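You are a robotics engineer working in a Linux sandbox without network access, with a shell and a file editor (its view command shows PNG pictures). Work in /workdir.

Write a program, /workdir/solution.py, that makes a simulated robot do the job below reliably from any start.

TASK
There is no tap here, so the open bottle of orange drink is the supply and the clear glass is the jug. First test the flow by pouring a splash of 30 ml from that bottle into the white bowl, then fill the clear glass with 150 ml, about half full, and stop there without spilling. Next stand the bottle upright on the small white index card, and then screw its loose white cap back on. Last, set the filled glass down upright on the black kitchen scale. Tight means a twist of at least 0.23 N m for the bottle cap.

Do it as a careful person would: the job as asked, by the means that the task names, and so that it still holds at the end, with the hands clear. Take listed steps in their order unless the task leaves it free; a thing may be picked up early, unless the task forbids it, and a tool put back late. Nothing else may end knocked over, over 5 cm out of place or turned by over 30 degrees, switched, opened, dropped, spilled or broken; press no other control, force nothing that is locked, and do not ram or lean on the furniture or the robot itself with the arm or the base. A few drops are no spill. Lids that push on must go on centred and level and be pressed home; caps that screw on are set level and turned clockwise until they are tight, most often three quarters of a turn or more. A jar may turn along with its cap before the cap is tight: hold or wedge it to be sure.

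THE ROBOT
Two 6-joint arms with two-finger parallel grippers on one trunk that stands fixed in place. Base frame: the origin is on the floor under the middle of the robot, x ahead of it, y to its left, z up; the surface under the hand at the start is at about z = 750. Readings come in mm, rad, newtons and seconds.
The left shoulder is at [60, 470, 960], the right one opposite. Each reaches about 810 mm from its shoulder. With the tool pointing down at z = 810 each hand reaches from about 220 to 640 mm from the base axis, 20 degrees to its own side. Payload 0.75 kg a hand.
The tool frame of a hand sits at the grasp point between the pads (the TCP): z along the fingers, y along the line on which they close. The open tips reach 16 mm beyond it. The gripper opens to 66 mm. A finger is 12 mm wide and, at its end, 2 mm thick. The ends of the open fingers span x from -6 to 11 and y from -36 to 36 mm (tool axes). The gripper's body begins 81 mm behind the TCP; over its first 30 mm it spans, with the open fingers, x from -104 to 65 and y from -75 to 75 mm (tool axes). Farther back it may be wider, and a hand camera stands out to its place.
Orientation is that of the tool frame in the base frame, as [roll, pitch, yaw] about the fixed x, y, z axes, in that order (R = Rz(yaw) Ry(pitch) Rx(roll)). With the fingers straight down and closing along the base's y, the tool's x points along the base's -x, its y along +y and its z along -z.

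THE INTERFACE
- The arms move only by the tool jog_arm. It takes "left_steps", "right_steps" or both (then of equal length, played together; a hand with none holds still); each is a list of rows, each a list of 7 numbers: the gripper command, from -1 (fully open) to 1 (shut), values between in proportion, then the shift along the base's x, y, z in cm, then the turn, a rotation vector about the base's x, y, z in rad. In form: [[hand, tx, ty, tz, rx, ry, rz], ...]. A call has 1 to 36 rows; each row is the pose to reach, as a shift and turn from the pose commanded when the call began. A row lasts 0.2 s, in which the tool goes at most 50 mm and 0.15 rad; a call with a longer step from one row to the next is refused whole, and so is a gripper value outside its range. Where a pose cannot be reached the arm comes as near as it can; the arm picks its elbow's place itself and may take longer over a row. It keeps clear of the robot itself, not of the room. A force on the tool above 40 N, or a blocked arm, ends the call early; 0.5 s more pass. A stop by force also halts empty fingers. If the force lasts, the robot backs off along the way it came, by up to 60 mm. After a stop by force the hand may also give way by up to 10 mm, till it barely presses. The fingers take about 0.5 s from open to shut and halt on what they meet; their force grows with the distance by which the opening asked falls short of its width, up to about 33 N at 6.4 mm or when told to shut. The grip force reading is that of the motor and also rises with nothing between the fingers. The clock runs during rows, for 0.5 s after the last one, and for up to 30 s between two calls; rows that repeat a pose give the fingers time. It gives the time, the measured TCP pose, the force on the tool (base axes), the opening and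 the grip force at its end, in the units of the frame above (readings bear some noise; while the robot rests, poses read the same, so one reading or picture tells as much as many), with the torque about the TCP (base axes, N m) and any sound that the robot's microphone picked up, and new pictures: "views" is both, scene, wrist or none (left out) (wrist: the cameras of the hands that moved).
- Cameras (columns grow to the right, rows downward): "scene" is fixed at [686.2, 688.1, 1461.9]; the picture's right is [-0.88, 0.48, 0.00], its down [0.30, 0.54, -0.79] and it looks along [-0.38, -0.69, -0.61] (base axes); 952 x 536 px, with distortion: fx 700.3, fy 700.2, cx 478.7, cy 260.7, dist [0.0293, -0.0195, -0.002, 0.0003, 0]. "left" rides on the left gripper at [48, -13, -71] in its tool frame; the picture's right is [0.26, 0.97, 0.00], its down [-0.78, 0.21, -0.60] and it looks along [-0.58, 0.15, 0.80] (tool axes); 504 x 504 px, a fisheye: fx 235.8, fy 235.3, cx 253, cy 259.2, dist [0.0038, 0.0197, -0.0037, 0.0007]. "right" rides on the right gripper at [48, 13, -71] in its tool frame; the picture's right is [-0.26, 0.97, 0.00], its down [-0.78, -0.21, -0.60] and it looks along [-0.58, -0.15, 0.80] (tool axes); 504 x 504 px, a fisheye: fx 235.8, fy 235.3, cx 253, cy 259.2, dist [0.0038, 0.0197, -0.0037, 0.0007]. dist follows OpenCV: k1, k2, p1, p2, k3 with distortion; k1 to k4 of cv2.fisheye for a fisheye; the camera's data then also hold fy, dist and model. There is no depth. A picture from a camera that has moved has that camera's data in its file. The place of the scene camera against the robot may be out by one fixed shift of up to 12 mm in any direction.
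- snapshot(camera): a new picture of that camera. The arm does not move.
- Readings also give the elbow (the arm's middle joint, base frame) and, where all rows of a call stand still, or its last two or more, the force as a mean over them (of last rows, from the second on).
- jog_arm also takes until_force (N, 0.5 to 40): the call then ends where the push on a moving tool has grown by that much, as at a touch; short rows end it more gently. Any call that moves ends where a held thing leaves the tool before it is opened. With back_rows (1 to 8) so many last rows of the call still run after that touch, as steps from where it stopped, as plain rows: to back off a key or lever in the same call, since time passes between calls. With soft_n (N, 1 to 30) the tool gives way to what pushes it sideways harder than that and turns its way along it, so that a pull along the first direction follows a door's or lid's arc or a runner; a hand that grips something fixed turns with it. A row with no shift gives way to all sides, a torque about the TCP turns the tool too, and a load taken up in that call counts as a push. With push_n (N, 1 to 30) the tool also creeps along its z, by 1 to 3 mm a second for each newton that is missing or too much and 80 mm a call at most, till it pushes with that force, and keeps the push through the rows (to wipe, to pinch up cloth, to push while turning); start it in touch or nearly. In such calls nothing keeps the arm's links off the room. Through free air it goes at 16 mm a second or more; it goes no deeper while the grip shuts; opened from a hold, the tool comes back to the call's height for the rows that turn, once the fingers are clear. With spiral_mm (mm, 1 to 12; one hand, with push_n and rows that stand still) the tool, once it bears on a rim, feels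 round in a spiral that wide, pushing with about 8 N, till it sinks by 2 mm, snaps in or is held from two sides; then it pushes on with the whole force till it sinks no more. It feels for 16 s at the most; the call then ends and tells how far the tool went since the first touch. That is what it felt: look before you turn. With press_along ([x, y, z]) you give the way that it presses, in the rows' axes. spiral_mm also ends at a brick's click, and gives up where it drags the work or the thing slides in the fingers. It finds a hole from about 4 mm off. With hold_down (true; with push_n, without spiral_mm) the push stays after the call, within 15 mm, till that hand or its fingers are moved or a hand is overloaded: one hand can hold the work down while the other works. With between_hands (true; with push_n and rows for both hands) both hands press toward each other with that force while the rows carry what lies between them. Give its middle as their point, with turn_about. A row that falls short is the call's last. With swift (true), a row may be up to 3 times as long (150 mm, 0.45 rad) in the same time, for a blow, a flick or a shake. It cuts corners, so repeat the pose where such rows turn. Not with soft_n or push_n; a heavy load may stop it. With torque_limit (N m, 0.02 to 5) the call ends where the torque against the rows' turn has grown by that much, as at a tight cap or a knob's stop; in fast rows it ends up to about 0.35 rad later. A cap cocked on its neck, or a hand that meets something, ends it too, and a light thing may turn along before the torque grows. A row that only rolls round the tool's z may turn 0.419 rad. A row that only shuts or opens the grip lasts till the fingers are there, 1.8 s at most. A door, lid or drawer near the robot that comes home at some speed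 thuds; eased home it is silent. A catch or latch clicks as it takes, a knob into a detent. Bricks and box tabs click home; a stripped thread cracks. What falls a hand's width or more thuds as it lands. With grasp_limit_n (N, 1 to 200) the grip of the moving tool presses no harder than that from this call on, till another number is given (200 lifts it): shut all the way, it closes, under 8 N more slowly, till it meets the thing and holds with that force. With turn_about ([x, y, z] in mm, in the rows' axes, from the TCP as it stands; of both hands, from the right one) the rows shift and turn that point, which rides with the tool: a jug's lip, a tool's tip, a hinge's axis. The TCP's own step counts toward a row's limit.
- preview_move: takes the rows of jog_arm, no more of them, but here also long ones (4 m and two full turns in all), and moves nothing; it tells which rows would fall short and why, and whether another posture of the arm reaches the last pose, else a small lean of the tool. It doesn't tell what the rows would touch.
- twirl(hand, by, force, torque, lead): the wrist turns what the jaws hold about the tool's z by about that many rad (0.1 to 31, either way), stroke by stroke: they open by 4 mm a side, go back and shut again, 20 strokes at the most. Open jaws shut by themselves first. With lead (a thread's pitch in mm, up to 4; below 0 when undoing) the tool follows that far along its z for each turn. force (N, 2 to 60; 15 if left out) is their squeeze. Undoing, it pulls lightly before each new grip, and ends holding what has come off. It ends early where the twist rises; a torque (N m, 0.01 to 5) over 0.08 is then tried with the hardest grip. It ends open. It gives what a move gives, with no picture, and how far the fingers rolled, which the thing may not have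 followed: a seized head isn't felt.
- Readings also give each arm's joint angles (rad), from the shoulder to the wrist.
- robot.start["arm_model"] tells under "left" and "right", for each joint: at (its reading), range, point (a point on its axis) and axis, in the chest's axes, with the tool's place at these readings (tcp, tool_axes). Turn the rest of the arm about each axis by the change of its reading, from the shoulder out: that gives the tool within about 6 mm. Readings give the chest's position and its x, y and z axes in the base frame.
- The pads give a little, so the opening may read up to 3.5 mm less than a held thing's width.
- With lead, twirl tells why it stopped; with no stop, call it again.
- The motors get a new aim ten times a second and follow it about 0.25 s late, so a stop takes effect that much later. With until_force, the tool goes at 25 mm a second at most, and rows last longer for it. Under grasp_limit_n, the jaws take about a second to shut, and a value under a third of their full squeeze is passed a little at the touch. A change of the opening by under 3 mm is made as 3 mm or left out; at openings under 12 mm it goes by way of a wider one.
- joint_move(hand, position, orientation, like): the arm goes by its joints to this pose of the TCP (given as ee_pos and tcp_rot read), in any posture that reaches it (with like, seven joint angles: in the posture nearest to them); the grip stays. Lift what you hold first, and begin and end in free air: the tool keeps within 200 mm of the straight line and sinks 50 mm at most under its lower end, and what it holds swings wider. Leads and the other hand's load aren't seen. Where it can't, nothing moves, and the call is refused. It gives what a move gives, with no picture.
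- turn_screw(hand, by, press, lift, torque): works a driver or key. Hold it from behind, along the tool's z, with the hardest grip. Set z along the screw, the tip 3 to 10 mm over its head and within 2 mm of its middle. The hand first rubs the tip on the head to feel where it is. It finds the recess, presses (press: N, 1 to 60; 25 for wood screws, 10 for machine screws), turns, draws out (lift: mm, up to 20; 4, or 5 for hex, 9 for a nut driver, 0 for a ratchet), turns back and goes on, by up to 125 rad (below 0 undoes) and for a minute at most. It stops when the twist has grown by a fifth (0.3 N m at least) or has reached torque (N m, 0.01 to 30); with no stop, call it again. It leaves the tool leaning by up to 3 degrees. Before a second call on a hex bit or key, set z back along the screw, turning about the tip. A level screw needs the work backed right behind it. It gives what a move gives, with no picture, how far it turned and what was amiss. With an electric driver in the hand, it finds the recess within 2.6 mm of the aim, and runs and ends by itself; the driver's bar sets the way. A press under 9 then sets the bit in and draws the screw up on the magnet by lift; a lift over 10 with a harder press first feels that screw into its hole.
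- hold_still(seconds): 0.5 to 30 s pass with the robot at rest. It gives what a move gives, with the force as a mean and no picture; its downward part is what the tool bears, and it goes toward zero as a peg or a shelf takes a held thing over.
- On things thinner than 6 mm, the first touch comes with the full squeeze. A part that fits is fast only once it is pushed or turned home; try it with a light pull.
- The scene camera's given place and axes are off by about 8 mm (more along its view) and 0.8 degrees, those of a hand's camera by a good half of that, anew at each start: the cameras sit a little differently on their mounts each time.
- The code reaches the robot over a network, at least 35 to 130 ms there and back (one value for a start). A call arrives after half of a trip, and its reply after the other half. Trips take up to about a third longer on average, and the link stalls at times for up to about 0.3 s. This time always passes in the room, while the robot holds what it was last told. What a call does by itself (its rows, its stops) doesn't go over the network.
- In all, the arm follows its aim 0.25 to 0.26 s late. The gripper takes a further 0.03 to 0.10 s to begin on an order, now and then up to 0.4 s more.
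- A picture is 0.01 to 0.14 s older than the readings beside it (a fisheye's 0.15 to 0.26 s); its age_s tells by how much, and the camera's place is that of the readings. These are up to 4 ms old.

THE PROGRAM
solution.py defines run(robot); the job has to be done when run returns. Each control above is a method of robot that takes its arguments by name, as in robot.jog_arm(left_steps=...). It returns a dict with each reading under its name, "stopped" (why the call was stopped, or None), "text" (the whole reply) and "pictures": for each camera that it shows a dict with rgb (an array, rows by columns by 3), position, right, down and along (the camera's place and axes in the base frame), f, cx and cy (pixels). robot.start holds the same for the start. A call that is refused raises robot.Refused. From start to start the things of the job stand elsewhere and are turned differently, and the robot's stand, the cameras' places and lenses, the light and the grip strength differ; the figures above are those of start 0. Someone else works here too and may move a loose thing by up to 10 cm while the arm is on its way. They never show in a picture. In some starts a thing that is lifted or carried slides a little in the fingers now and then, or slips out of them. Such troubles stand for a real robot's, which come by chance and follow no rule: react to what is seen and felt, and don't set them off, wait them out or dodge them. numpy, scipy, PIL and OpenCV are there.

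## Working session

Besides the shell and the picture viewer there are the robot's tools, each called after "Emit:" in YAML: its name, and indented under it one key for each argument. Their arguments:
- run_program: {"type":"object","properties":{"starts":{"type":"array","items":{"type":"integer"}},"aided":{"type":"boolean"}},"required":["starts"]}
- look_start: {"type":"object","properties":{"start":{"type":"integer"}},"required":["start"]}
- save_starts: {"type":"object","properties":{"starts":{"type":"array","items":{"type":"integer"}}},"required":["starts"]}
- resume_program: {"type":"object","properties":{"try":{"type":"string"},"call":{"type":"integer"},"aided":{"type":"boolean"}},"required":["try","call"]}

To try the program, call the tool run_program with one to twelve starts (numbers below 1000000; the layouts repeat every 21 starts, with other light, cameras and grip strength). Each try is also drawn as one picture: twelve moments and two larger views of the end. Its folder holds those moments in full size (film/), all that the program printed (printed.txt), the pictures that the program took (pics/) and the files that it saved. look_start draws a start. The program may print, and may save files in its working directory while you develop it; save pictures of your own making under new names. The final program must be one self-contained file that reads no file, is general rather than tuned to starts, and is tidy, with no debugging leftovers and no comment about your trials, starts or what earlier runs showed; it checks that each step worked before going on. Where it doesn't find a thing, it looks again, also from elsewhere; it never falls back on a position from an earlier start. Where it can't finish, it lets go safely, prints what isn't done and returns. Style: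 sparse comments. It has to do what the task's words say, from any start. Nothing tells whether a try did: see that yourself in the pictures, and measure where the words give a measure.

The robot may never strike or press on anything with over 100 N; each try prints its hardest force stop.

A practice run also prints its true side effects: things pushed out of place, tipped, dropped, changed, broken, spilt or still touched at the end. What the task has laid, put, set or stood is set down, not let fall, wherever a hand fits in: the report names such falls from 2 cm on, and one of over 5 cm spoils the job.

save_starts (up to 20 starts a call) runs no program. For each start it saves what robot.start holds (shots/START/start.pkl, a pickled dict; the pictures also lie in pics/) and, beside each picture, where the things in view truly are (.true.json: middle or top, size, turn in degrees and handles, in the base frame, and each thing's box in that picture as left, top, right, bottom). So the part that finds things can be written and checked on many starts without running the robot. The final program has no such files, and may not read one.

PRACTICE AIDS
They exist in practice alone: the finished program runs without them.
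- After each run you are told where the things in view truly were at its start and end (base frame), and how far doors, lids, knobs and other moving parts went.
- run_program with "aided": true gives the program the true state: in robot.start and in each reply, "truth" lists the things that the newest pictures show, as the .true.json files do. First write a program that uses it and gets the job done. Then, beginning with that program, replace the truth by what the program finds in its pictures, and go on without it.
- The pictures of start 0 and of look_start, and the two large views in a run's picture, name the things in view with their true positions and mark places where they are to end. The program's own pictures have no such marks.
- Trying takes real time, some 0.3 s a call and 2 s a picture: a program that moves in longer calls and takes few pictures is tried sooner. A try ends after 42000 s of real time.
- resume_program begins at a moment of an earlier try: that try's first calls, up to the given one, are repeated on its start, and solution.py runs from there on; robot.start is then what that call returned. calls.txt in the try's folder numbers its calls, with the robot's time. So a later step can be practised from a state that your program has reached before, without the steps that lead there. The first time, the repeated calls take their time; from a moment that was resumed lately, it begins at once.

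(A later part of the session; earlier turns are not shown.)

```bash
cd /workdir; cat src/b_vision.py
```

```text
Edge = namedtuple('Edge', 'points tangents layer contrast width')
Shape = namedtuple('Shape', 'name outline size height yaws')
Seen = namedtuple('Seen', 'place up yaw score level')


def circle(radius, z, count, layer, contrast, width=0.0):
    """With a width, a line that is brighter than both sides; without, an area that is brighter than what is round it.

    A negative contrast means darker.
    """
    a = np.pi * (2 * np.arange(count) + 1) / count
    return Edge(np.c_[radius * np.cos(a), radius * np.sin(a), 0 * a + z], np.c_[-np.sin(a), np.cos(a), 0 * a], layer, contrast, width)


def strokes(ends, count, layer, contrast):
    """Straight edges, each given by its two ends, with the area on their left."""
    u = (np.arange(count)[:, None] + 0.5) / count
    ends = np.array(ends, float)
    points = [a + (b - a) * u for a, b in ends]
    tangents = [(b - a) / np.linalg.norm(b - a) + 0 * u for a, b in ends]
    return Edge(np.vstack(points), np.vstack(tangents), layer, contrast, 0.0)


def rectangle(x, y, corner, count, layer, contrast):
    a, b = x - corner, y - corner
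    ends = [[(x, -b, 0), (x, b, 0)], [(a, y, 0), (-a, y, 0)], [(-x, b, 0), (-x, -b, 0)], [(-a, -y, 0), (a, -y, 0)]]
    return strokes(ends, count, layer, contrast)


def flanks(radius, low, high, away, count, layer, contrast):
    """The two sides of an upright cylinder, seen from so far along -x."""
    x = -radius * min(radius / away, 0.9)
    y = np.sqrt(radius ** 2 - x ** 2)
    return strokes([[(x, -y, low), (x, -y, high)], [(x, y, high), (x, y, low)]], count, layer, contrast)


def bottle_outline(away):
    """The pale ring on the neck, the label's upper edge, its sides, its orange band and the drink near the foot."""
    return [circle(19.4, 0, 40, 'white', 0.08, 4.0), circle(35, -49.5, 28, 'any', 0.13), flanks(35, -78, -54, away, 4, 'any', 0.13),
            flanks(35, -99, -87, away, 4, 'drink', 0.12), flanks(35, -175, -150, away, 5, 'drink', 0.12)]


BOTTLE = Shape('bottle', bottle_outline, 18, 187, None)
BOTTLE_RINGS = (22, 0), (36, -44), (36, -187)
NECK = Shape('neck', lambda away: bottle_outline(away)[:1], 20, 187, [0])
CAP = Shape('cap', lambda away: [circle(20.0, 0, 36, 'white', 0.18)], 20, 15, [0])
BOWL = Shape('bowl', lambda away: [circle(74.5, 0, 48, 'white', 0.2)], 75, 68, [0])
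GLASS = Shape('glass', lambda away: [circle(37.5, 0, 56, 'bright', -0.08, 2.0)], 30, 92, [0])
CARD = Shape('card', lambda away: [rectangle(63.5, 38, 4, 10, 'white', 0.2)], 55, 2, np.arange(20) * np.pi / 20)
SCALE = Shape('scale', lambda away: [rectangle(85, 110, 22, 12, 'bright', -0.2)], 100, 18, np.arange(20) * np.pi / 20)


class View:
    """One picture of a hand's camera."""

    def __init__(self, picture, centre, axes, tcp=None, hidden=()):
        self.lens, self.centre, self.axes, self.tcp = picture, centre, axes, tcp
        self.rgb = cv2.GaussianBlur(picture['rgb'].astype(np.float32), (0, 0), 0.6)
        red, green, blue = cv2.split(self.rgb)
        self.layers = {'white': self.rgb.min(2) + 8, 'bright': self.rgb.max(2) + 8, 'pale': (blue + 8) / (red + 8),
                       'drink': 0.25 + np.clip((red - green) / (red + green + 16), 0.1, 0.6)}
        rows, columns = red.shape
        self.clear = np.zeros((rows, columns), np.uint8)
        cv2.circle(self.clear, (columns // 2, rows // 2), int(0.495 * columns), 1, -1)
        self.clear[[0, -1]] = self.clear[:, [0, -1]] = 0
        for corners in hidden:
            cv2.fillPoly(self.clear, [self.project(corners).round().astype(np.int32)], 0)
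        self.clear = cv2.erode(self.clear, np.ones((5, 5), np.uint8))

    def hide(self, place, up, *rings):
        """Leave out what lies behind a round thing, given by the radii and heights of its rings."""
        points = np.vstack([circle(radius, z, 24, None, 0).points for radius, z in rings]) @ tilt_to(up).T + place
        cv2.fillPoly(self.clear, [cv2.convexHull(self.project(points).round().astype(np.int32))], 0)
        return self

    def project(self, points):
        x, y, z = np.moveaxis((points - self.centre) @ self.axes, -1, 0)
        radius = np.hypot(x, y) + 1e-9
        angle = np.arctan2(radius, z)
        scale = angle * np.polyval([*self.lens['dist'][::-1], 1], np.minimum(angle, 1.4) ** 2) / radius
        return np.stack([self.lens['cx'] + self.lens['f'] * scale * x, self.lens['cy'] + self.lens['fy'] * scale * y], -1)

    def standing(self, place, up, points):
        """The pixels of points on a thing at this levelled place."""
        return self.project(self.tcp + (place + points - self.tcp) @ tilt_to(up).T)

    def sample(self, layer, pixels):
        flat = pixels.reshape(-1, 2)
        values = map_coordinates(layer, [flat[:, 1], flat[:, 0]], order=int(layer.dtype != np.uint8), mode='nearest')
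        return values.reshape(pixels.shape[:-1])

    def trace(self, points, tangents):
        """Pixels of an outline's points, and the directions to its area."""
        pixels = self.project(points)
        along = self.project(points + 0.5 * tangents) - pixels
        return pixels, along[..., ::-1] * [1, -1] / np.linalg.norm(along, axis=-1, keepdims=True)

    def gap(self, edge, distance):
        return 1.3 + 0.62 * edge.width * self.lens['f'] / distance

    def response(self, edge, gap, read):
        """1 where the picture shows this edge with its usual contrast; read(layer, k) reads k pixels inward."""
        def contrast(a, b):
            return (a - b) / (a + b) / edge.contrast

        if edge.layer == 'any':
            value = np.hypot(*(contrast(read(self.layers[name], gap), read(self.layers[name], -gap)) for name in ('bright', 'pale')))
            return np.minimum(value, value ** 0.3)
        layer = self.layers[edge.layer]
        inside, outside = read(layer, gap), read(layer, -gap)
        if not edge.width:
            return contrast(inside, outside)
        middle = sum(read(layer, k * (gap - 1.3)) for k in (-0.7, -0.25, 0.25, 0.7)) / 4
        sides = np.stack([contrast(middle, inside), contrast(middle, outside)])
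        return 0.75 * sides.min(0) + 0.25 * sides.max(0)

    def across(self, edge, pixels, inward, gap):
        return self.response(edge, gap, lambda layer, k: self.sample(layer, pixels + k * inward))

    def candidates(self, shape, near, radius, count):
        """The likeliest places and turns of a thing that stands on the table."""
        near = at(near, TABLE + shape.height)
        distance = np.linalg.norm(near - self.centre)
        step = max(0.13 * shape.size, 2.2 * distance / self.lens['f'])
        sight = (near - self.centre) / distance
        frame = tilt_to(sight)
        across, depths = np.arange(-radius - 25, radius + 25, step), np.arange(-radius - 25, radius + 25, 0.07 * distance)
        places = near + np.stack(np.meshgrid(across, across, depths), -1).reshape(-1, 3) @ frame.T
        slack = 20 + 0.06 * np.hypot(*(places - self.centre).T[:2])
        places = places[(np.hypot(*(places - near).T[:2]) < radius + 0.04 * distance) & (np.abs(places[:, 2] - near[2]) < slack)]
        places = places[np.linalg.norm(places - self.centre, axis=1) > 0.5 * distance]
        if not len(places):
            return []
        facing = np.arctan2(*(places - self.centre).T[1::-1])
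        edges = shape.outline(span(near, self.centre))[:2 if distance < 220 else None]
        maps = [self.edge_maps(edge, distance, int(round(0.6 * step * self.lens['f'] / distance))) for edge in edges]
        best, turns = np.zeros(len(places)), np.zeros(len(places))
        for yaw in [facing] if shape.yaws is None else [np.full(1, yaw) for yaw in shape.yaws]:
            spin, total, seen = Rotation.from_euler('z', yaw).as_matrix().transpose(0, 2, 1), 0.0, 0.0
            for edge, stack in zip(edges, maps):
                pixels, inward = self.trace(places[:, None] + edge.points[::2] @ spin, edge.tangents[::2] @ spin)
                u, v = np.moveaxis(np.clip(pixels.round().astype(int), 0, np.array(self.clear.shape[::-1]) - 1), -1, 0)
                sector = np.round(np.arctan2(inward[..., 1], inward[..., 0]) * len(stack) / (2 * np.pi)).astype(int)
                total = total + (stack[sector % len(stack), v, u] * self.clear[v, u]).sum(1)
                seen = seen + (0.4 + 0.6 * self.clear[v, u]).sum(1)
            turns = np.where(total / seen > best, yaw, turns)
            best = np.maximum(best, total / seen)
        found, pixels = [], self.project(places)
        for _ in range(count):
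            i = int(np.argmax(best))
            if best[i] > 0.2:
                found.append((places[i], turns[i]))
            best[np.linalg.norm(pixels - pixels[i], axis=1) < 0.22 * shape.size * self.lens['f'] / distance] = 0
        return found

    def edge_maps(self, edge, distance, slack):
        gap, maps = self.gap(edge, distance) + 0.4, []
        for angle in np.arange(16) * np.pi / 8:
            def read(layer, k):
                return cv2.warpAffine(layer, np.c_[np.eye(2), -k * heading(angle)[:2]], layer.shape[::-1],
                                      borderMode=cv2.BORDER_REPLICATE)

            maps.append(cv2.dilate(np.clip(self.response(edge, gap, read), 0, 1), np.ones((2 * slack + 1, 2 * slack + 1), np.uint8)))
        return np.array(maps)

    def settle(self, edges, posed, start, spread, ranges):
        """Fit the numbers that place some edges; posed(numbers, points) gives the points in the base frame."""
        numbers, spread = np.array(start, float), np.array(spread, float)
        points = np.vstack([edge.points for edge in edges])
        for reach in ranges:
            offsets = np.arange(-reach, reach + 0.01, 0.25)
            targets, normals, strength, visible = [], [], [], []
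            for edge in edges:
                here = posed(numbers, edge.points)
                pixels, inward = self.trace(here, posed(numbers, edge.points + edge.tangents) - here)
                gap = self.gap(edge, np.linalg.norm(here - self.centre, axis=1))[:, None, None]
                value = self.across(edge, pixels[:, None] + offsets[:, None] * inward[:, None], inward[:, None], gap)
                pick = np.argmax(value * (1 - 0.3 * (offsets / reach) ** 2), 1)
                targets.append(pixels + offsets[pick, None] * inward)
                normals.append(inward)
                strength.append(np.clip(value[np.arange(len(pick)), pick], 0, 1))
                visible.append(self.sample(self.clear, pixels))
            targets, normals, strength, visible = map(np.concatenate, (targets, normals, strength, visible))

            def misses(trial):
                return ((self.project(posed(trial, points)) - targets) * normals).sum(1)

            for _ in range(4):
                miss = misses(numbers)
                weight = strength * visible / 0.9 / np.sqrt(1 + (miss / (0.25 * reach + 0.3)) ** 2)
                slopes = np.array([(misses(numbers + 1e-4 * row) - miss) * 1e4 for row in np.diag(spread)]).T
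                matrix = np.vstack([slopes * weight[:, None], np.eye(len(spread))])
                numbers -= spread * np.linalg.lstsq(matrix, np.r_[miss * weight, numbers / spread], rcond=None)[0]
        support = strength * visible * (np.abs(misses(numbers)) < 0.8 * ranges[-1])
        return numbers, float(support.sum() / (0.25 + 0.75 * visible).sum())

    def refine(self, shape, place, yaw):
        """Fit a standing thing, allowing for the camera being tilted against its readings."""
        def posed(numbers, points):
            spot = at(place[:2] + numbers[:2], TABLE + shape.height + numbers[2])
            turn = np.arctan2(*(spot - self.centre)[1::-1]) if shape.yaws is None else yaw + numbers[5]
            return self.centre + (points @ rot_z(turn).T + spot - self.centre) @ rot([*numbers[3:5], 0]).T

        size = shape.size * self.lens['f'] / np.linalg.norm(place - self.centre)
        ranges = [round(max(k * size, least)) for k, least in ((0.16, 4), (0.1, 3), (0.05, 2), (0.03, 2))]
        start = [0, 0, place[2] - TABLE - shape.height, 0, 0, 0]
        free = shape.yaws is not None and len(shape.yaws) > 1
        edges = shape.outline(span(place, self.centre))
        numbers, score = self.settle(edges, posed, start, [300, 300, 8, 0.045, 0.045, 1 if free else 1e-3], ranges)
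        found, tilt = posed(numbers, np.zeros((1, 3)))[0], rot([*numbers[3:5], 0])
        distance = np.linalg.norm(found - self.centre)
        odd = (numbers[2] / (18 + 0.04 * distance)) ** 4 + (np.hypot(*numbers[3:5]) / 0.2) ** 4
        odd += (np.linalg.norm(found - place) / (0.4 * distance)) ** 4
        if shape.name == 'cap':
            top = self.sample(self.layers['white'], self.project(posed(numbers, np.vstack([k * edges[0].points for k in (0.2, 0.45, 0.7)]))))
            odd += (top.std() / top.mean() / 0.2) ** 4
        return Seen(found, tilt[:, 2], yaw + numbers[5], score / (1 + odd), self.tcp + tilt.T @ (found - self.tcp))

    def find(self, shape, near, radius):
        fits = [self.refine(shape, *candidate) for candidate in self.candidates(shape, near, radius, 6)]
        return self.polish(shape, max(fits, key=lambda fit: fit.score), near, radius + 40) if fits else None

    def polish(self, shape, best, near, radius):
        for shift in np.vstack([np.eye(3), -np.eye(3)]) * 0.25 * shape.size:
            fit = self.refine(shape, best.place + shift, best.yaw)
            if fit.score > best.score + 0.02 and span(fit.place, near) < radius:
                best = fit
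        return best

    def held(self, shape, place, up, lean, rise=8.0):
        """Fit a thing near the hand that is about at this place, give or take rise, and leans from up by about lean."""
        ahead = place - self.centre - up * ((place - self.centre) @ up)
        away = np.linalg.norm(ahead)
        frame = np.stack([ahead / away, np.cross(up, ahead / away), up], 1)

        def posed(numbers, points):
            return place + numbers[:3] + points @ (frame @ rot([*numbers[3:], 0])).T

        fits = [self.settle(shape.outline(away), posed, [*shift, 0, 0], [8, 8, rise, lean, lean], [9, 6, 4, 3, 2])
                for shift in np.vstack([np.zeros(3), 5 * frame.T, -5 * frame.T, -10 * up, -15 * up])]
        numbers, score = max(fits, key=lambda fit: fit[1])
        return Seen(place + numbers[:3], frame @ rot([*numbers[3:], 0])[:, 2], 0.0, score, place + numbers[:3])


class Eye:
    """A hand's camera. It finds its true place on the hand from the outline of the fingers."""

    def __init__(self, arm):
        self.arm = arm
        picture = arm.bot.state['pictures'][arm.name]
        self.place = arm.R.T @ (np.array(picture['position']) - arm.p)
        self.axes = arm.R.T @ np.array([picture['right'], picture['down'], picture['along']], float).T
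        self.given = self.place, self.axes
        self.backlit = [picture['rgb']]

    def finger(self, side, top, inner):
        """The corners of a fingertip, and points so far back along its two outer edges."""
        y = self.arm.opening / 2
        upper, lower = np.array([11, side * (y + 1.25), 16]), np.array([1, side * y, 16])
        return (upper + np.outer(top, [0.193, 0.457 * side, -1]), lower + np.outer(inner, [-0.364, 0.1 * side, -1]))

    def calibrate(self, picture):
        self.backlit.append(picture['rgb'])
        view, ends = View({**picture, 'rgb': np.max(self.backlit, 0)}, *self.given), []
        for side in (-1, 1):
            top, inner = self.finger(side, [2, 24], [36, 2, 0])
            ends += [pair[::-side] for pair in (inner[:2], inner[2] + [[2, 0, 0], [8, 0, 0]], top)]
        edge = strokes(ends, 10, 'bright', -0.25)
        grid = np.arange(-15, 15.1, 1.5)
        shifts = np.stack(np.meshgrid(grid, grid, grid[::2]), -1).reshape(-1, 3)
        pixels, inward = view.trace(edge.points[::2] - shifts[:, None], edge.tangents[::2])
        shift = shifts[np.argmax(np.clip(view.across(edge, pixels, inward, 2.5), 0, 2).mean(1))]
        numbers, score = view.settle([edge], lambda k, points: view.centre + (points - k[:3] - view.centre) @ rot(k[3:]),
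                                     [*shift, 0, 0, 0], [6, 6, 6, 0.005, 0.005, 0.005], [5, 3, 2])
        if score > 0.7:
            self.place, self.axes = view.centre + numbers[:3], rot(numbers[3:]) @ view.axes
        return score

    def view(self, picture):
        arm = self.arm
        if len(self.backlit) < 4 and arm.opening > 64:
            self.calibrate(picture)
        p, R, hidden = arm.p, arm.R, []
        for side in (-1, 1):
            top, inner = self.finger(side, np.linspace(80, 0, 9), np.linspace(0, 95, 9))
            hidden.append(p + np.vstack([top, inner, [-10, 150 * side, -80]]) @ R.T)
        return View(picture, p + R @ self.place, R @ self.axes, p, hidden)

    def look(self):
        return self.view(self.arm.bot.call('snapshot', camera=self.arm.name)['pictures'][self.arm.name])


class Hold:
    """How a round thing sits in a hand: the middle of its top ring and its axis, in the tool's frame."""

    def __init__(self, eye, shape, place, up):
        arm = self.arm = eye.arm
        self.eye, self.shape, self.origin = eye, shape, (arm.p, arm.R)
        self.point, self.axis = arm.R.T @ (place - arm.p), arm.R.T @ up
        self.seen = self.inspect()
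        self.first, self.up = self.point, arm.R @ self.axis

    @property
    def place(self):
        return self.arm.p + self.arm.R @ self.point

    @property
    def slide(self):
        return float((self.first - self.point) @ self.axis)

    def inspect(self, view=None):
        arm = self.arm
        seen = (view or self.eye.look()).held(self.shape, self.place, arm.R @ self.axis, 0.08 if self.shape is BOTTLE else 0.03)
        if seen.score > 0.42:
            axis = arm.R.T @ seen.up
            axis[1] *= self.shape is GLASS or self.shape is BOTTLE and abs(axis[1]) > 0.07
            self.point, self.axis = arm.R.T @ (seen.place - arm.p), axis / np.linalg.norm(axis)
        return seen.score > 0.42

    def view(self, *rings):
        """A new picture without the held thing, whose shape is given as for View.hide."""
        return self.eye.look().hide(self.place, self.arm.R @ self.axis, *rings)

    def upright(self, R, up=None):
        """The orientation near this one in which the thing is as upright as it stood, or along up."""
        up = rot_z(rotvec(R @ self.origin[1].T)[2]) @ self.up if up is None else up
        return Rotation.align_vectors([up], [R @ self.axis])[0].as_matrix() @ R
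```

```bash
cd /workdir; cat src/c_pour.py
```

```text
class Spout:
    """The mouth of the bottle in the left hand, over a vessel.

    The bottle tilts to the hand's right and a little ahead, so that the fingers slope down and drip into the vessel.
    """

    SKEW, READY, LAST = 0.35, 1.15, 1.75
    OVER, ASIDE = np.array([7.0, 12.0, 0.0]), np.array([-45.0, 60.0, 10.0])
    LAG, GLANCE = 0.9, 0.17

    def __init__(self, hold, shape, place):
        self.hold, self.arm, self.shape = hold, hold.arm, shape
        self.place, self.up = place, UP
        for turn in np.arange(0.4, 1.3, 0.1):
            self.yaw = self.arm.bearing(place) + turn + self.SKEW
            if self.arm.reach(*self.pose(self.READY, self.ASIDE)) > 250:
                break

    @property
    def tilt(self):
        return float(np.arccos(self.arm.R @ self.hold.axis @ self.up))

    def pose(self, tilt, offset=OVER):
        """The mouth is offset (ahead, left, up) from over the vessel, high enough for the bottle's foot to clear everything."""
        hold, level = self.hold, tool(self.yaw - self.SKEW, 0.06, np.pi)
        R = tilt_to(self.up) @ rot(heading(self.yaw) * tilt) @ tilt_to(level @ hold.axis).T @ level
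        rise = max(92 + 232 * np.cos(tilt) + 35.5 * np.sin(tilt), 150)
        mouth = self.place + rot_z(self.yaw) @ offset + (rise - self.shape.height) * UP
        return mouth - R @ (hold.point + 17 * hold.axis), R

    def checked(self, stopped):
        if stopped:
            raise Trouble(f'the left arm was stopped: {stopped}')

    def sweep(self, tilt, offset=OVER, step=0.06):
        start = self.tilt
        path = [start + (tilt - start) * u for u in ease(int(abs(tilt - start) / step) + 1)]
        self.checked(self.arm.follow([self.arm.inverse(*self.pose(angle, offset)) for angle in path]))

    def roll(self, *angles):
        """Tilt by the last joint alone, a row for each angle."""
        self.checked(self.arm.send([self.arm.aim + [0, 0, 0, 0, 0, self.arm.side * angle] for angle in angles]))

    def locate(self, radius):
        seen = self.hold.view(*BOTTLE_RINGS).find(self.shape, self.place, radius)
        if not seen or seen.score < 0.52:
            return False
        self.place, self.up = seen.level, seen.up
        return True

    def arrive(self):
        """Come to the side of the vessel, from which it can be seen. If it is not there, look from all round."""
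        if self.tilt < 0.5:
            self.arm.line(*self.pose(0, self.ASIDE), step=22, turn=0.06, within=8)
            self.sweep(self.READY, self.ASIDE)
        for shift in ((0, 0, 0), (0, 70, 30), (70, 0, 30), (0, -70, 30), (-60, 0, 30)):
            p, R = self.pose(self.READY, self.ASIDE + shift)
            if 235 < self.arm.reach(p, R) < Arm.EASY_REACH:
                self.arm.line(p, R, step=16, within=8)
                if self.locate(130):
                    return
        raise Trouble(f'the {self.shape.name} was not found')

    def aim(self):
        """Bring the mouth over the vessel; gives whether the vessel is still there."""
        for _ in range(4):
            self.arm.line(*self.pose(self.READY), step=14, turn=0.03, within=3)
            if not self.locate(25):
                return False
            if span(self.pose(self.READY)[0], self.arm.p) < 4:
                break
        return True

    def pour(self, gauge):
        """Pour until the gauge shows its target; gives whether it does."""
        self.sweep(gauge.START, step=0.035)
        amount = gauge()
        for attempt in range(4):
            if amount > gauge.TARGET - gauge.SLACK or self.tilt > self.LAST - 0.15:
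                break
            if attempt:
                self.roll(0.05, 0.085, 0.1)
            self.run_to(gauge)
            self.roll(-0.06, -0.095, -0.11, -0.11, -0.11, -0.11)
            amount = (gauge() + gauge()) / 2
        return amount > gauge.TARGET - gauge.SLACK

    def run_to(self, gauge):
        """Tilt on while the flow is too weak, and end when what is under way will make up the target."""
        history, clock, glances = [], self.arm.bot.state['t'], 0
        for _ in range(400):
            clock, glances = clock + self.GLANCE, glances + 1
            history.append((clock, gauge()))
            recent = np.array([entry for entry in history if entry[0] > clock - gauge.MEMORY])
            if len(recent) < 2:
                continue
            flow, amount = np.polyfit(recent[:, 0] - clock, recent[:, 1], 1)
            missing = gauge.TARGET - amount
            if missing < np.clip(flow, 0, 20) * self.LAG or self.tilt > self.LAST:
                return
            if glances >= 2 and flow < np.clip(missing / 4, 2.5, gauge.FLOW):
                self.roll(gauge.STEP if missing > 60 else 0.011)
                clock, glances = self.arm.bot.state['t'], 0

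    def leave(self):
        """Turn the bottle upright again, even if it slides meanwhile."""
        if self.arm.opening > 25 and self.tilt > 0.3:
            width, self.arm.held_width = self.arm.held_width, 25.0
            self.sweep(0)
            self.arm.held_width = width


class BowlGauge:
    """The deeper the pool in the white bowl, the less blue comes back from its floor. Gives ml."""

    TARGET, SLACK, FLOW = 30, 8, 2.5
    START, STEP, MEMORY = 1.345, 0.011, 1.25
    FLOOR = np.vstack([circle(radius, -60, 3 * radius, None, 0).points for radius in range(3, 32, 2)])
    WALL = np.vstack([circle(radius, z, 120, None, 0).points for radius, z in ((68, -12), (65, -21), (62, -29))])

    def __init__(self):
        self.spout, self.dry = None, None

    def colours(self, view, points):
        pixels = view.standing(self.spout.place, self.spout.up, points)
        pixels = pixels[view.sample(view.clear, pixels) > 0]
        red, blue = (view.sample(view.rgb[..., channel], pixels) + 2 for channel in (0, 2))
        if len(red) < 40:
            raise Trouble('the inside of the bowl cannot be seen')
        return red, np.log(red / blue)

    def __call__(self):
        view = self.spout.hold.view(*BOTTLE_RINGS)
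        (wall_red, wall), (floor_red, floor) = self.colours(view, self.WALL), self.colours(view, self.FLOOR)
        lit = 0.45 * min(np.percentile(wall_red, 80), floor_red.max())
        tint = floor[floor_red > lit].mean() - np.median(wall[wall_red > lit])
        self.dry = tint if self.dry is None else min(self.dry, tint)
        return 52 * (tint - self.dry) + 52 * (tint - self.dry) ** 2


class GlassGauge:
    """The right camera looks at the glass from the side. The drink's width gives the scale, the rim the zero. Gives ml."""

    TARGET, SLACK, FLOW = 150, 12, 20
    START, STEP, MEMORY = 1.385, 0.023, 2.4
    DEPTHS, ACROSS = np.arange(18, 76, 0.5), np.arange(-60, 60, 0.5)
    WALL = np.array([[-36 * heading(angle) - UP * depth for angle in np.linspace(-0.8, 0.8, 17)] for depth in DEPTHS])
    LEAST = 40

    def __init__(self, eye, place, up):
        view = eye.look()
        place = view.tcp + tilt_to(up) @ (place - view.tcp)
        rim = view.held(GLASS, place, up, 0.01)
        self.eye, self.rim, self.widths = eye, rim.place if rim.score > 0.3 else place, []
        self.frame = tilt_to(up) @ rot_z(np.arctan2(*(self.rim - view.centre)[1::-1]))

    def redness(self, view, points):
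        pixels = view.project(self.rim + points @ self.frame.T)
        red, green = (view.sample(view.rgb[..., channel], pixels) + 4 for channel in (0, 1))
        return np.median((red - green) / (red + green), 1)

    def __call__(self):
        view = self.eye.look()
        redness = self.redness(view, self.WALL)
        clear, full = np.median(redness[:30]), redness.max()
        if full - clear < 0.22:
            return self.LEAST
        depth = self.DEPTHS[np.argmax(redness > (clear + full) / 2)]
        if depth < 58:
            band = np.array([[(0, y, -depth - below) for below in range(3, 16)] for y in self.ACROSS])
            drink = np.cumsum(np.clip(self.redness(view, band) - clear, 0, 0.35) - 0.14)
            self.widths.append(np.clip(0.5 * (np.argmax(drink) - np.argmin(drink[:np.argmax(drink) + 1])), 60, 85))
        return max(150 + 4.07 * (41.3 - depth * 72 / np.median(self.widths[-15:] or 72)), self.LEAST)
```

```bash
cd /workdir; sed -n 1,310p src/d_job.py
```

```text
class Job:
    # Hand, its place, its yaw and pitch, and the spot on the table that it then overlooks.
    VIEWS = [('left', (400, 280, 1090), (-1.2, 1.5), (430, 230)), ('right', (360, -160, 1090), (0.8, 1.2), (440, -80)),
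             ('left', (420, 170, 1090), (-1.2, 1.2), (430, 80)), ('right', (420, -240, 1090), (1.2, 1.3), (450, -170)),
             ('left', (310, 200, 1070), (-1.2, 1.35), (370, 110)), ('left', (480, 400, 1090), (-0.6, 1.5), (430, 380))]
    SURE = {'bottle': 0.8, 'bowl': 0.75, 'glass': 0.75, 'cap': 0.85, 'card': 0.8, 'scale': 0.7}
    BODIES = {'bottle': [(36, 150), (20, 204)], 'glass': [(40, 92)], 'bowl': [(75, 68)]}
    CARRY = TABLE + 310
    # The cap's thread ends after three quarters of a turn, between these two.
    SNUG, TIGHT = 4.25, 4.95

    def __init__(self, robot):
        self.bot = Bot(robot)
        self.left, self.right = self.bot.left, self.bot.right
        self.eyes = {arm: Eye(arm) for arm in (self.left, self.right)}
        self.place, self.yaw = {}, {}
        self.hold = None
        self.bottle_weight = 4.4
        self.to_fill, self.bowl_gauge = [BOWL, GLASS], BowlGauge()
        self.card_up = UP
        self.to_left = np.zeros(3)
        self.turned, self.twists = 0.0, []

    def note(self, shape, seen):
        self.place[shape.name], self.yaw[shape.name] = seen.level, seen.yaw

    def survey(self, shapes, arms):
        """Look over the table from one place after another, until these things are found."""
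        best, used = {}, set()
        known = self.place.get(shapes[0].name)
        for name, p, angles, spot in sorted(self.VIEWS, key=lambda view: 0 if known is None else span(view[3], known)):
            arm = getattr(self.bot, name)
            wanted = [shape for shape in shapes if best.get(shape.name, 0) < self.SURE[shape.name]]
            if wanted and arm in arms:
                arm.travel(arm.inverse(np.array(p, float), tool(*angles)))
                used.add(arm)
                view = self.eyes[arm].look()
                for shape in wanted:
                    seen = view.find(shape, spot, 260)
                    if seen and seen.score > best.get(shape.name, self.SURE[shape.name] - 0.15):
                        best[shape.name] = seen.score
                        self.note(shape, seen)
        for arm in used - {arms[0]}:
            arm.park()
        for shape in shapes:
            if shape.name not in best:
                raise Trouble(f'the {shape.name} was not found')

    def sight(self, arm, shape, radius, view=None):
        """Look for a thing near its last known place."""
        seen = (view or self.eyes[arm].look()).find(shape, self.place[shape.name], radius)
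        if not seen or seen.score < self.SURE[shape.name] - 0.2:
            return None
        self.note(shape, seen)
        return seen

    def approach(self, arm, shape, pose, stations):
        """Near a thing by way of stations (so far back, so far up), looking at each.

        pose(place) gives the hand's offset from the thing and its orientation. Gives the pose and the true vertical.
        """
        for _ in range(5):
            offset, R = pose(self.place[shape.name])
            up = UP
            for index, (back, rise) in enumerate(stations):
                expected = self.place[shape.name]
                p = expected + offset - R[:, 2] * back + UP * rise
                if index:
                    arm.line(p, tilt_to(up) @ R, within=2.5)
                else:
                    arm.travel(arm.inverse(p, R))
                    start = arm.p
                seen = self.sight(arm, shape, 30 if index else 130)
                if not seen or span(seen.level, expected) > (22 if index else 45):
                    break
                up = seen.up + up * (index > 0)
                up /= np.linalg.norm(up)
            else:
                return seen.level + offset, tilt_to(up) @ R, up
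            arm.line(start)
            if not seen:
                self.survey([shape], [arm])
        raise Trouble(f'the {shape.name} could not be approached')

    def room(self, arm, p, R, *others):
        """The gap between the hand and the nearest of these standing things."""
        return min(arm.room(p, R, self.place[name], radius, TABLE + top) for name in others for radius, top in self.BODIES[name])

    def gap(self, p, radius, *others):
        """The gap between a thing carried low and the nearest of these standing things, as far as it matters."""
        return min(30, *(span(p, self.place[name]) - radius - self.BODIES[name][0][0] for name in others))

    def side_on(self, arm, place, rise=1.5, depth=9.0, askew=0.5, pitch=0.06):
        """A level hand, camera on top, with the fingertips round the bottle's axis; best turned outward by askew."""
        def pose(turn):
            R = tool(arm.bearing(place) - arm.side * turn, pitch, np.pi)
            return UP * rise - depth * R[:, 2], R

        def merit(turn):
            offset, R = pose(turn)
            gap = min(self.room(arm, place + offset - back * R[:, 2], R, 'glass', 'bowl') for back in (0, 25, 50))
            return min(gap, 25) - 10 * abs(turn - askew) - max(arm.reach(place + offset, R) - Arm.EASY_REACH, 0)

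        return pose(max(np.arange(askew / 2, 1.2, 0.05), key=merit))

    def from_above(self, arm, p, others, steepest, reach, roll=0.0):
        """The steepest orientation that reaches this point, clear of the standing things."""
        def turned(angles):
            return tool(arm.bearing(p) - arm.side * angles[0], angles[1], roll)

        def merit(angles):
            R = turned(angles)
            if not (arm.can(p, R, reach) and arm.can(p - R[:, 2] * 110, R)):
                return -1e3
            gap = min(self.room(arm, p - R[:, 2] * back, R, *others) for back in (0, 55, 110))
            return min(gap, 30) + 12 * angles[1] - 5 * abs(angles[0])

        turns = np.arange(0.4 if roll else -1.5, 1.51, 0.15)
        angles = max(((turn, pitch) for turn in turns for pitch in np.arange(steepest, 0.5, -0.07)), key=merit)
        if merit(angles) == -1e3:
            raise Trouble(f'the {arm.name} hand cannot reach {np.round(p).tolist()}')
        return turned(angles)

    def carry(self, arm, take, use):
        """Take a thing and do something with it, gripping anew if it slides in the fingers or slips out."""
        for _ in range(7):
            try:
                try:
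                    take(arm)
                    return use()
                except Slid:
                    self.put_back()
            except Lost:
                arm.release()
                arm.line(arm.p + UP * 50)
                if span(arm.p, self.hold.origin[0]) > 60:
                    self.survey([self.hold.shape], [arm, self.left if arm is self.right else self.right])
        raise Trouble('the thing would not stay in the fingers')

    def set_down(self, p):
        """Lower what is held until it stands, which should be with the hand at about this place, and let go."""
        arm = self.hold.arm
        arm.held_width -= 5
        arm.line(p + UP * 14, step=14, within=3)
        if not arm.lower(p[2] - 35):
            raise Trouble('nothing took the weight of the held thing')
        arm.release(arm.opening + 10)
        if self.hold.shape is GLASS:
            arm.set_opening(30)
            arm.line(arm.p + UP * 50, step=12)
        else:
            arm.set_opening(66)
            arm.line(arm.p - arm.R[:, 2] * 70 + UP * 45)

    def put_back(self):
        hold = self.hold
        p, R = hold.origin
        hold.arm.held_width -= 5
        hold.inspect()
        if hold.shape is CAP:
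            hold.arm.travel(hold.arm.inverse(p + UP * 35, R))
        hold.arm.line(at(p, max(hold.arm.p[2], p[2] + 35)), hold.upright(R), step=20, within=6)
        self.set_down(p + UP * hold.slide)

    def take_bottle(self, arm):
        """Take the bottle by its neck and lift it off the table."""
        for _ in range(4):
            p, R, up = self.approach(arm, BOTTLE, lambda place: self.side_on(arm, place), [(100, 80), (45, 5), (0, 0)])
            if np.linalg.norm(p - arm.p) > 1.5:
                arm.line(p, R, within=2)
            if 33 < arm.set_opening(0) < 43:
                hold = self.hold = Hold(self.eyes[arm], BOTTLE, self.place['bottle'], up)
                if hold.seen and hold.point[0] > -7 and 1 < hold.point[2] < 11:
                    arm.held_width, arm.load = 34.8, self.bottle_weight
                    arm.pick_up(42)
                    return self.check_bottle()
            arm.release()
            arm.line(arm.p - arm.R[:, 2] * 60)
        raise Trouble('the bottle could not be gripped')

    def check_bottle(self):
        if self.hold.inspect() and (self.hold.point[0] < -9.5 or self.hold.point[2] > 15):
            raise Slid('the bottle has slid')

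    def hoist_bottle(self):
        self.hold.arm.hoist(self.CARRY, lambda p: self.gap(p, 36, 'glass', 'bowl'))
        self.check_bottle()

    def watch_glass(self, spout):
        """Put the right camera beside the glass, as high as the drink is to rise and as near as it can come."""
        arm = self.right

        def pose(place):
            for away in range(90, 260, 10):
                for turn in (0.3, 0.45, 0.6):
                    yaw = arm.bearing(place) + turn
                    p, R = place - away * heading(yaw) - UP * 38, tool(yaw, 0.6)
                    if arm.can(p, R, 535) and arm.room_to(p, R, *spout.pose(1.5)) > 45:
                        return p, R
            raise Trouble('the glass cannot be watched')

        p, R = pose(spout.place)
        arm.travel(arm.inverse(p + UP * 175, R))
        for rise in (175, 135, 205):
            arm.line(p + UP * rise, R)
            seen = self.eyes[arm].look().find(GLASS, spout.place, 55)
            if seen and seen.score > 0.55:
                p, R = pose(seen.level)
                arm.line(p + UP * 50, tilt_to(seen.up) @ R, step=18)
                arm.line(p, tilt_to(seen.up) @ R, step=8, within=2.5)
                return GlassGauge(self.eyes[arm], seen.level, seen.up)
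        raise Trouble('the right camera does not find the glass')

    def pour_into(self, spout):
        for _ in range(3):
            spout.arrive()
            self.place[spout.shape.name], self.bowl_gauge.spout = spout.place, spout
            gauge = self.bowl_gauge if spout.shape is BOWL else self.watch_glass(spout)
            self.check_bottle()
            if spout.aim() and span(spout.place, self.place[spout.shape.name]) < 25:
                if not spout.pour(gauge):
                    raise Trouble(f'the {spout.shape.name} did not get its {gauge.TARGET} ml')
                self.left.load = self.bottle_weight = self.bottle_weight - 0.01 * gauge.TARGET
                return
            self.right.park()
        raise Trouble(f'the bottle could not be brought over the {spout.shape.name}')

    def pour_all(self):
        self.hoist_bottle()
        for shape in list(self.to_fill):
            spout = Spout(self.hold, shape, self.place[shape.name])
            try:
                self.pour_into(spout)
                self.to_fill.remove(shape)
            finally:
                spout.leave()
                self.right.park()
        self.put_back()
        if not self.sight(self.left, BOTTLE, 40):
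            self.survey([BOTTLE], [self.left])

    def pour(self):
        self.right.park()
        self.survey([BOTTLE, BOWL, GLASS], [self.left, self.right])
        self.carry(self.left, self.take_bottle, self.pour_all)
        self.left.park()

    def spot_on_card(self):
        """The card's middle, or so far along the card that the left hand can reach the bottle to hold it."""
        shifts = sorted(((along, across, 0) for along in range(-28, 29) for across in range(-4, 5)), key=np.linalg.norm)
        spots = self.place['card'] + shifts @ rot_z(self.yaw['card']).T
        return min(spots, key=lambda spot: max(span(spot + self.to_left, self.left.shoulder), 797))

    def stand_bottle(self):
        arm, seen_by_left = self.right, self.place['bottle']

        def over_card(card):
            offset, R = self.side_on(arm, at(card, TABLE + 187))
            return offset + UP * 187, R

        def take(arm):
            self.take_bottle(arm)
            if span(seen_by_left, self.place['bottle']) < 40 and span(seen_by_left, self.place['card']) > 70:
                self.to_left = at(seen_by_left - self.place['bottle'], 0)

        self.survey([CARD, CAP], [arm, self.left])
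        self.card_up = self.approach(arm, CARD, over_card, [(70, 50)])[2]
        self.carry(arm, take, self.onto_card)
        self.mend_stand()

    def mend_stand(self):
        for _ in range(3):
            if self.on_card():
                return
            self.carry(self.right, self.take_bottle, self.onto_card)
        raise Trouble('the bottle does not stand on the card')

    def on_card(self):
        """Whether the bottle stands on the card. It hides much of it, so a poor fit counts only where the card is expected."""
        view, card = self.eyes[self.right].look(), self.place['card']
        if not self.sight(self.right, BOTTLE, 40, view):
            return False
        view.hide(self.place['bottle'], UP, *BOTTLE_RINGS)
        seen = view.polish(CARD, view.refine(CARD, card, self.yaw['card']), card, 30)
        if seen.score > 0.5:
            self.note(CARD, seen)
        else:
            self.sight(self.right, CARD, 130, view)
        along, across, _ = rot_z(-self.yaw['card']) @ (self.place['bottle'] - self.place['card'])
        return abs(along) < 40 and abs(across) < 17

    def onto_card(self):
        arm, hold, spot = self.right, self.hold, self.spot_on_card()
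        way = [arm.p + (spot - arm.p) * u for u in np.linspace(0.3, 1, 8)]
        if arm.burden(arm.q) > 565 or min(self.gap(p, 36, 'glass') for p in way) < 12:
            self.hoist_bottle()
        R = self.side_on(arm, at(spot, TABLE + 187))[1]
        # The loaded hand droops, which swings the bottle's foot back.
        ahead = 6 * R[:, 2]
        arm.line(at(spot + ahead - R @ hold.point, arm.p[2]), hold.upright(R, self.card_up), step=18)
        self.check_bottle()
        self.place['bottle'] = at(spot, spot[2] + 185)
        self.set_down(at(spot + ahead - R @ hold.point, hold.origin[0][2] + hold.slide))

    def cap_pitch(self):
        """The steepest pitch at which the right hand can turn the cap on the bottle."""
        arm, p = self.right, self.place['bottle'] + UP * 28
        for pitch in np.arange(np.pi / 2, 0.55, -0.05):
            R = tool(arm.bearing(p) + 0.75, pitch)
            if arm.can(p, R, 535) and arm.can(p - R[:, 2] * 50, R, 550):
```

```bash
cd /workdir; sed -n 310,603p src/d_job.py
```

```text
            if arm.can(p, R, 535) and arm.can(p - R[:, 2] * 50, R, 550):
                return pitch
        raise Trouble('the right hand cannot reach the top of the bottle')

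    def cap_grip(self, R):
        """From the middle of the cap's top to the hand, with the fingertips 3 mm short of the cap's lower edge."""
        return at(-R @ [5, 0, 10], -12 - (R @ [11, 0, 16])[2])

    def take_cap(self, arm):
        def pose(place):
            R = self.from_above(arm, place, ['bottle', 'glass'], self.cap_pitch(), 535)
            return self.cap_grip(R), R

        for _ in range(4):
            p, R, up = self.approach(arm, CAP, pose, [(110, 0), (25, 10)])
            arm.line(p + UP * 8, R, step=10, within=2)
            arm.line(p, R, step=4, within=2)
            if 36 < arm.set_opening(0) < 44:
                self.hold = Hold(self.eyes[arm], CAP, self.place['cap'], up)
                arm.held_width = arm.opening
                arm.line(arm.p + UP * 25, step=8)
                return arm.line(arm.p - arm.R[:, 2] * 60)
            arm.release()
            arm.line(arm.p - arm.R[:, 2] * 60)
        raise Trouble('the cap could not be gripped')

    def hold_bottle(self):
        """The left fingertips take the bottle's shoulder; the farther it stands, the lower, where it is wider.

        Gives the place of the ring by the left arm's readings.
        """
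        arm, seen_by_right = self.left, self.place['bottle']

        def pose(place):
            far = span(place, arm.shoulder)
            lower = np.clip(1.7 * (far - 806), 0, 25)
            return self.side_on(arm, place, -19 - lower, max(10, far - 789), 0.2, 0.06 + lower / 200)

        self.place['bottle'] = seen_by_right + self.to_left
        back = max(60.0, span(self.place['bottle'], arm.shoulder) - 750)
        _, _, up = self.approach(arm, BOTTLE, pose, [(back + 50, 100), (back, 35)])
        for _ in range(3):
            offset, R = pose(self.place['bottle'])
            p = self.place['bottle'] + offset
            if np.linalg.norm(p - arm.p) < 6:
                break
            (arm.stretch if arm.reach(p, R) > arm.EASY_REACH else arm.line)(p, tilt_to(up) @ R)
            self.sight(arm, BOTTLE, 20)
        arm.set_opening(0)
        if not self.clamped:
            arm.release()
        ring, self.place['bottle'] = self.place['bottle'], seen_by_right
        return ring

    @property
    def clamped(self):
        return self.left.grip > 0 and self.left.opening > 40

    def hands_off(self):
        self.right.line(self.right.p + UP * 40, within=8)
        self.right.park()
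        self.left.release()
        self.left.draw_in(min(520, self.left.reach(self.left.p, self.left.R) - 40))
        self.left.park()

    def stroke_yaws(self, pitch, ring):
        """The yaws from and to which the right hand can turn the cap beside the left hand."""
        arm, p = self.right, self.place['bottle'] + UP * 28
        for least in (8, 3, -2):
            runs = [[]]
            for yaw in arm.bearing(p) + np.arange(-0.8, 1.1, 0.1):
                R = tool(yaw, pitch)
                if arm.can(p, R) and arm.room_to(ring + UP * 24 + self.cap_grip(R), R, self.left.p, self.left.R) > least:
                    runs[-1].append(yaw)
                else:
                    runs.append([])
            yaws = max(runs, key=len)
            if len(yaws) > 5:
                return yaws[-1], max(yaws[0], yaws[-1] - 1.4)
        raise Trouble('there is no room to turn the cap')

    def over_neck(self, R):
        """Bring the cap to just above the neck. Gives the place of the ring."""
        arm, hold = self.right, self.hold
        ring = self.place['bottle']
        for rise in (58, 45, 45):
            arm.line(ring + UP * rise - R @ hold.point, R, step=8, within=3)
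            view = self.eyes[arm].look()
            hold.inspect(view)
            up = arm.R @ hold.axis
            seen = view.hide(hold.place, up, (21, 0), (21, -15)).held(NECK, ring, up, 0.01, 12)
            if seen.score > 0.4:
                ring = seen.place + (up - UP) * rise
                if rise < 50 and span(ring, hold.place) < 5:
                    break
        return ring

    def off_neck(self):
        """The way from the cap to the neck, on whose lip it rests."""
        arm, hold = self.right, self.hold
        view, up = self.eyes[arm].look(), arm.R @ hold.axis
        hold.inspect(view)
        if self.cocked(view, hold.place, up):
            arm.line(arm.p + UP * 25, step=8, within=6)
            raise Slid('the cap has turned in the fingers')
        seen = view.hide(hold.place, up, (21, 0), (21, -15)).held(NECK, hold.place - 32.5 * up, up, 0.01, 0.3)
        return at(seen.place + 32.5 * up - hold.place, 0) * (seen.score > 0.35)

    def cocked(self, view, top, up):
        level = view.held(CAP, top, up, 0.02)
        free = view.held(CAP, level.place, up, 0.2)
        return free.score > level.score + 0.1 and free.up @ up < np.cos(0.17)

    def seat_cap(self, R):
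        """Touch the neck's lip with the cap, off to one side, then shift it until it sinks 9 mm lower, onto the thread."""
        arm, hold = self.right, self.hold
        self.approach(arm, BOTTLE, lambda place: (-R @ [25, 0, 75], R), [(0, 0)])
        R = hold.upright(R)
        ring = self.over_neck(R)
        goal, seated = at(ring + 4 * R[:, 1] - R @ hold.point, arm.p[2]), ring[2] + 22
        for attempt in range(12):
            arm.line(goal, step=6, within=1.2)
            before = arm.p
            if not arm.lower(before[2] - 42, 3.0):
                break
            if hold.place[2] < seated:
                self.place['cap'] = hold.place
                return
            seated = max(seated, hold.place[2] - 6)
            goal = at(before + self.off_neck() + 1.2 * (attempt > 1) * heading(2.4 * attempt), arm.p[2] + 11)
            arm.line(at(arm.p, goal[2]), step=6, within=4)
        raise Slid('the cap did not go onto the neck')

    def over_cap(self, R):
        """Bring the open hand to just above the cap on the bottle. Gives the middle of the cap's top."""
        arm = self.right
        if arm.grip > 0:
            arm.relax()
            arm.release(58)
            arm.line(arm.p + UP * 18, step=10, within=6)
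        for rise in (18, 18, 60, 18, 18):
            expected = self.place['cap']
            arm.line(expected + self.cap_grip(R) + UP * rise, R, within=3)
            seen = self.eyes[arm].look().find(CAP._replace(height=210), expected, rise + 8)
            if seen and seen.score > 0.5:
                self.place['cap'] = seen.place
                if rise < 20 and span(seen.place, expected) < 15:
                    return seen.place
        raise Lost('the cap is not on the bottle')

    def turn_cap(self, pose, stroke):
        """One stroke. Near the end of the thread it goes in steps, pressing the bottle down. Gives whether the cap is tight."""
        arm, start, before = self.right, self.right.R, self.turned
        free = float(np.clip(self.SNUG - before, 0, stroke))
        if free > 0.1:
            arm.follow([pose(free * u) for u in [0, 0, *ease(int(free / 0.06) + 1)]], press=3.0)
            self.turned = before - rotvec(arm.R @ start.T)[2]
            if stroke - free < 0.8:
                return False
        for angle in np.arange(free + 0.12, stroke + 0.01, 0.12):
            clamped = self.clamped
            stopped = arm.follow([pose(angle)], press=15.0 if clamped else 24.0, rest=2)
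            self.turned = before - rotvec(arm.R @ start.T)[2]
            self.twists.append(arm.read('wrist_torque')[2])
            rise = self.twists[-1] - min(self.twists)
            torn_loose = clamped and not self.clamped
            if rise > 0.6 or self.turned > self.TIGHT and (rise > 0.27 or torn_loose):
                return True
            if stopped or torn_loose:
                break
        return False

    def tighten_cap(self, stroke):
        """Turn the cap stroke by stroke. The hand's error differs between the two ends of a stroke, so both are measured."""
        arm = self.right
        initial = rot_z(stroke) @ arm.R
        self.turned, self.twists = 0.0, []
        end, top = self.over_cap(arm.R), self.over_cap(initial)
        shift, clamps = end - top, 1

        def pose(angle):
            R = rot_z(-angle) @ initial
            error = rot_z((stroke - angle) / 2) @ shift * np.sin(angle / 2) / np.sin(stroke / 2)
            return arm.inverse(top + error + self.cap_grip(R), R)

        for _ in range(int(8 / stroke) + 2):
            if not self.clamped and clamps < 3:
                clamps += 1
                self.hands_off()
                self.hold_bottle()
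                arm.travel(arm.inverse(top + self.cap_grip(initial) + UP * 60, initial))
                top = self.over_cap(initial)
            arm.line(top + self.cap_grip(initial), initial, step=6, within=2)
            if 36 < arm.set_opening(0) < 44 and self.turn_cap(pose, stroke):
                self.over_cap(arm.R)
                return
            self.place['cap'] = top
            top = self.over_cap(initial)
        raise Trouble('the cap did not get tight')

    def screw_on(self):
        arm, hold = self.right, self.hold
        pitch = np.arcsin(-hold.origin[1][2, 2])
        arm.park()
        try:
            first, last = self.stroke_yaws(pitch, self.hold_bottle())
            self.seat_cap(hold.upright(tool(last, pitch)))
            self.tighten_cap(first - last)
        finally:
            self.hands_off()

    def cap_bottle(self):
        self.carry(self.right, self.take_cap, self.screw_on)
        self.approach(self.right, BOTTLE, lambda place: self.side_on(self.right, place), [(70, 45)])
        self.mend_stand()
        self.right.park()

    def on_rim(self, place):
        """A hand that pinches the glass's wall at one side."""
        R = self.from_above(self.left, place, ['bottle', 'bowl'], 1.4, 510, np.pi)
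        side = np.sign((self.left.shoulder - place) @ R[:, 1])
        return R @ [-5, 38 * side, -6] + UP * 20 * R[2, 2], R

    def take_glass(self, arm):
        self.approach(arm, SCALE, lambda place: self.on_rim(place + UP * 92), [(90, 190)])
        arm.set_opening(30)
        for _ in range(4):
            p, R, up = self.approach(arm, GLASS, self.on_rim, [(90, 60), (0, 45)])
            arm.line(p + UP * 36, R, step=10, within=2.5)
            arm.line(p, R, step=8, within=2.5)
            if arm.set_opening(0) < 12:
                self.hold = Hold(self.eyes[arm], GLASS, self.place['glass'], up)
                arm.held_width, arm.load = 0.0, 4.2
                arm.pick_up(35)
                if self.hold.inspect() and self.hold.slide < 9:
                    return
                self.put_back()
            else:
                arm.release(30)
                arm.line(arm.p + UP * 50, step=12)
        raise Trouble('the glass could not be gripped')

    def onto_scale(self):
        arm, hold = self.left, self.hold
        arm.hoist(hold.origin[0][2] + 60, lambda p: self.gap(p, 80, 'bowl', 'bottle'))
        for _ in range(3):
            scale, R = self.place['scale'], hold.origin[1]
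            R = hold.upright(rot_z(arm.bearing(scale) - arm.bearing(hold.origin[0])) @ R)
            arm.line(at(scale - R @ hold.point, arm.p[2]), R, step=14, turn=0.05)
            hold.inspect()
            seen = hold.view((41, 0), (37, -92)).find(SCALE, scale, 110)
            if not seen or seen.score < self.SURE['scale'] or span(seen.level, scale) < 20:
                break
            self.note(SCALE, seen)
        self.place['glass'] = hold.place
        self.set_down(at(arm.p, hold.origin[0][2] + 18 + hold.slide))

    def weigh_glass(self):
        self.survey([SCALE], [self.left, self.right])
        self.carry(self.left, self.take_glass, self.onto_scale)
        seen = self.sight(self.left, GLASS._replace(height=110), 40)
        if not seen or span(seen.level, self.place['scale']) > 45:
            raise Trouble('the glass does not stand on the scale')
        self.left.park()

    def steps(self):
        yield 'pour 30 ml into the bowl and 150 ml into the glass', self.pour
        yield 'stand the bottle on the card', self.stand_bottle
        yield 'screw the cap on', self.cap_bottle
        yield 'set the glass on the scale', self.weigh_glass

    def give_up(self):
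        """Set down what is held and take the hands away."""
        with suppress(Trouble):
            if self.hold and self.hold.arm.held_width is not None:
                self.put_back()
        for arm in (self.right, self.left):
            with suppress(Trouble):
                if arm.held_width is None:
                    arm.release()
                    arm.park()


def run(robot):
    job = Job(robot)
    steps = list(job.steps())
    for index, (_, step) in enumerate(steps):
        try:
            step()
        except Trouble as trouble:
            job.give_up()
            print(f'Stopped, as {trouble}. Not done:', '; '.join(name for name, _ in steps[index:]))
            return
    print('Done.')
```

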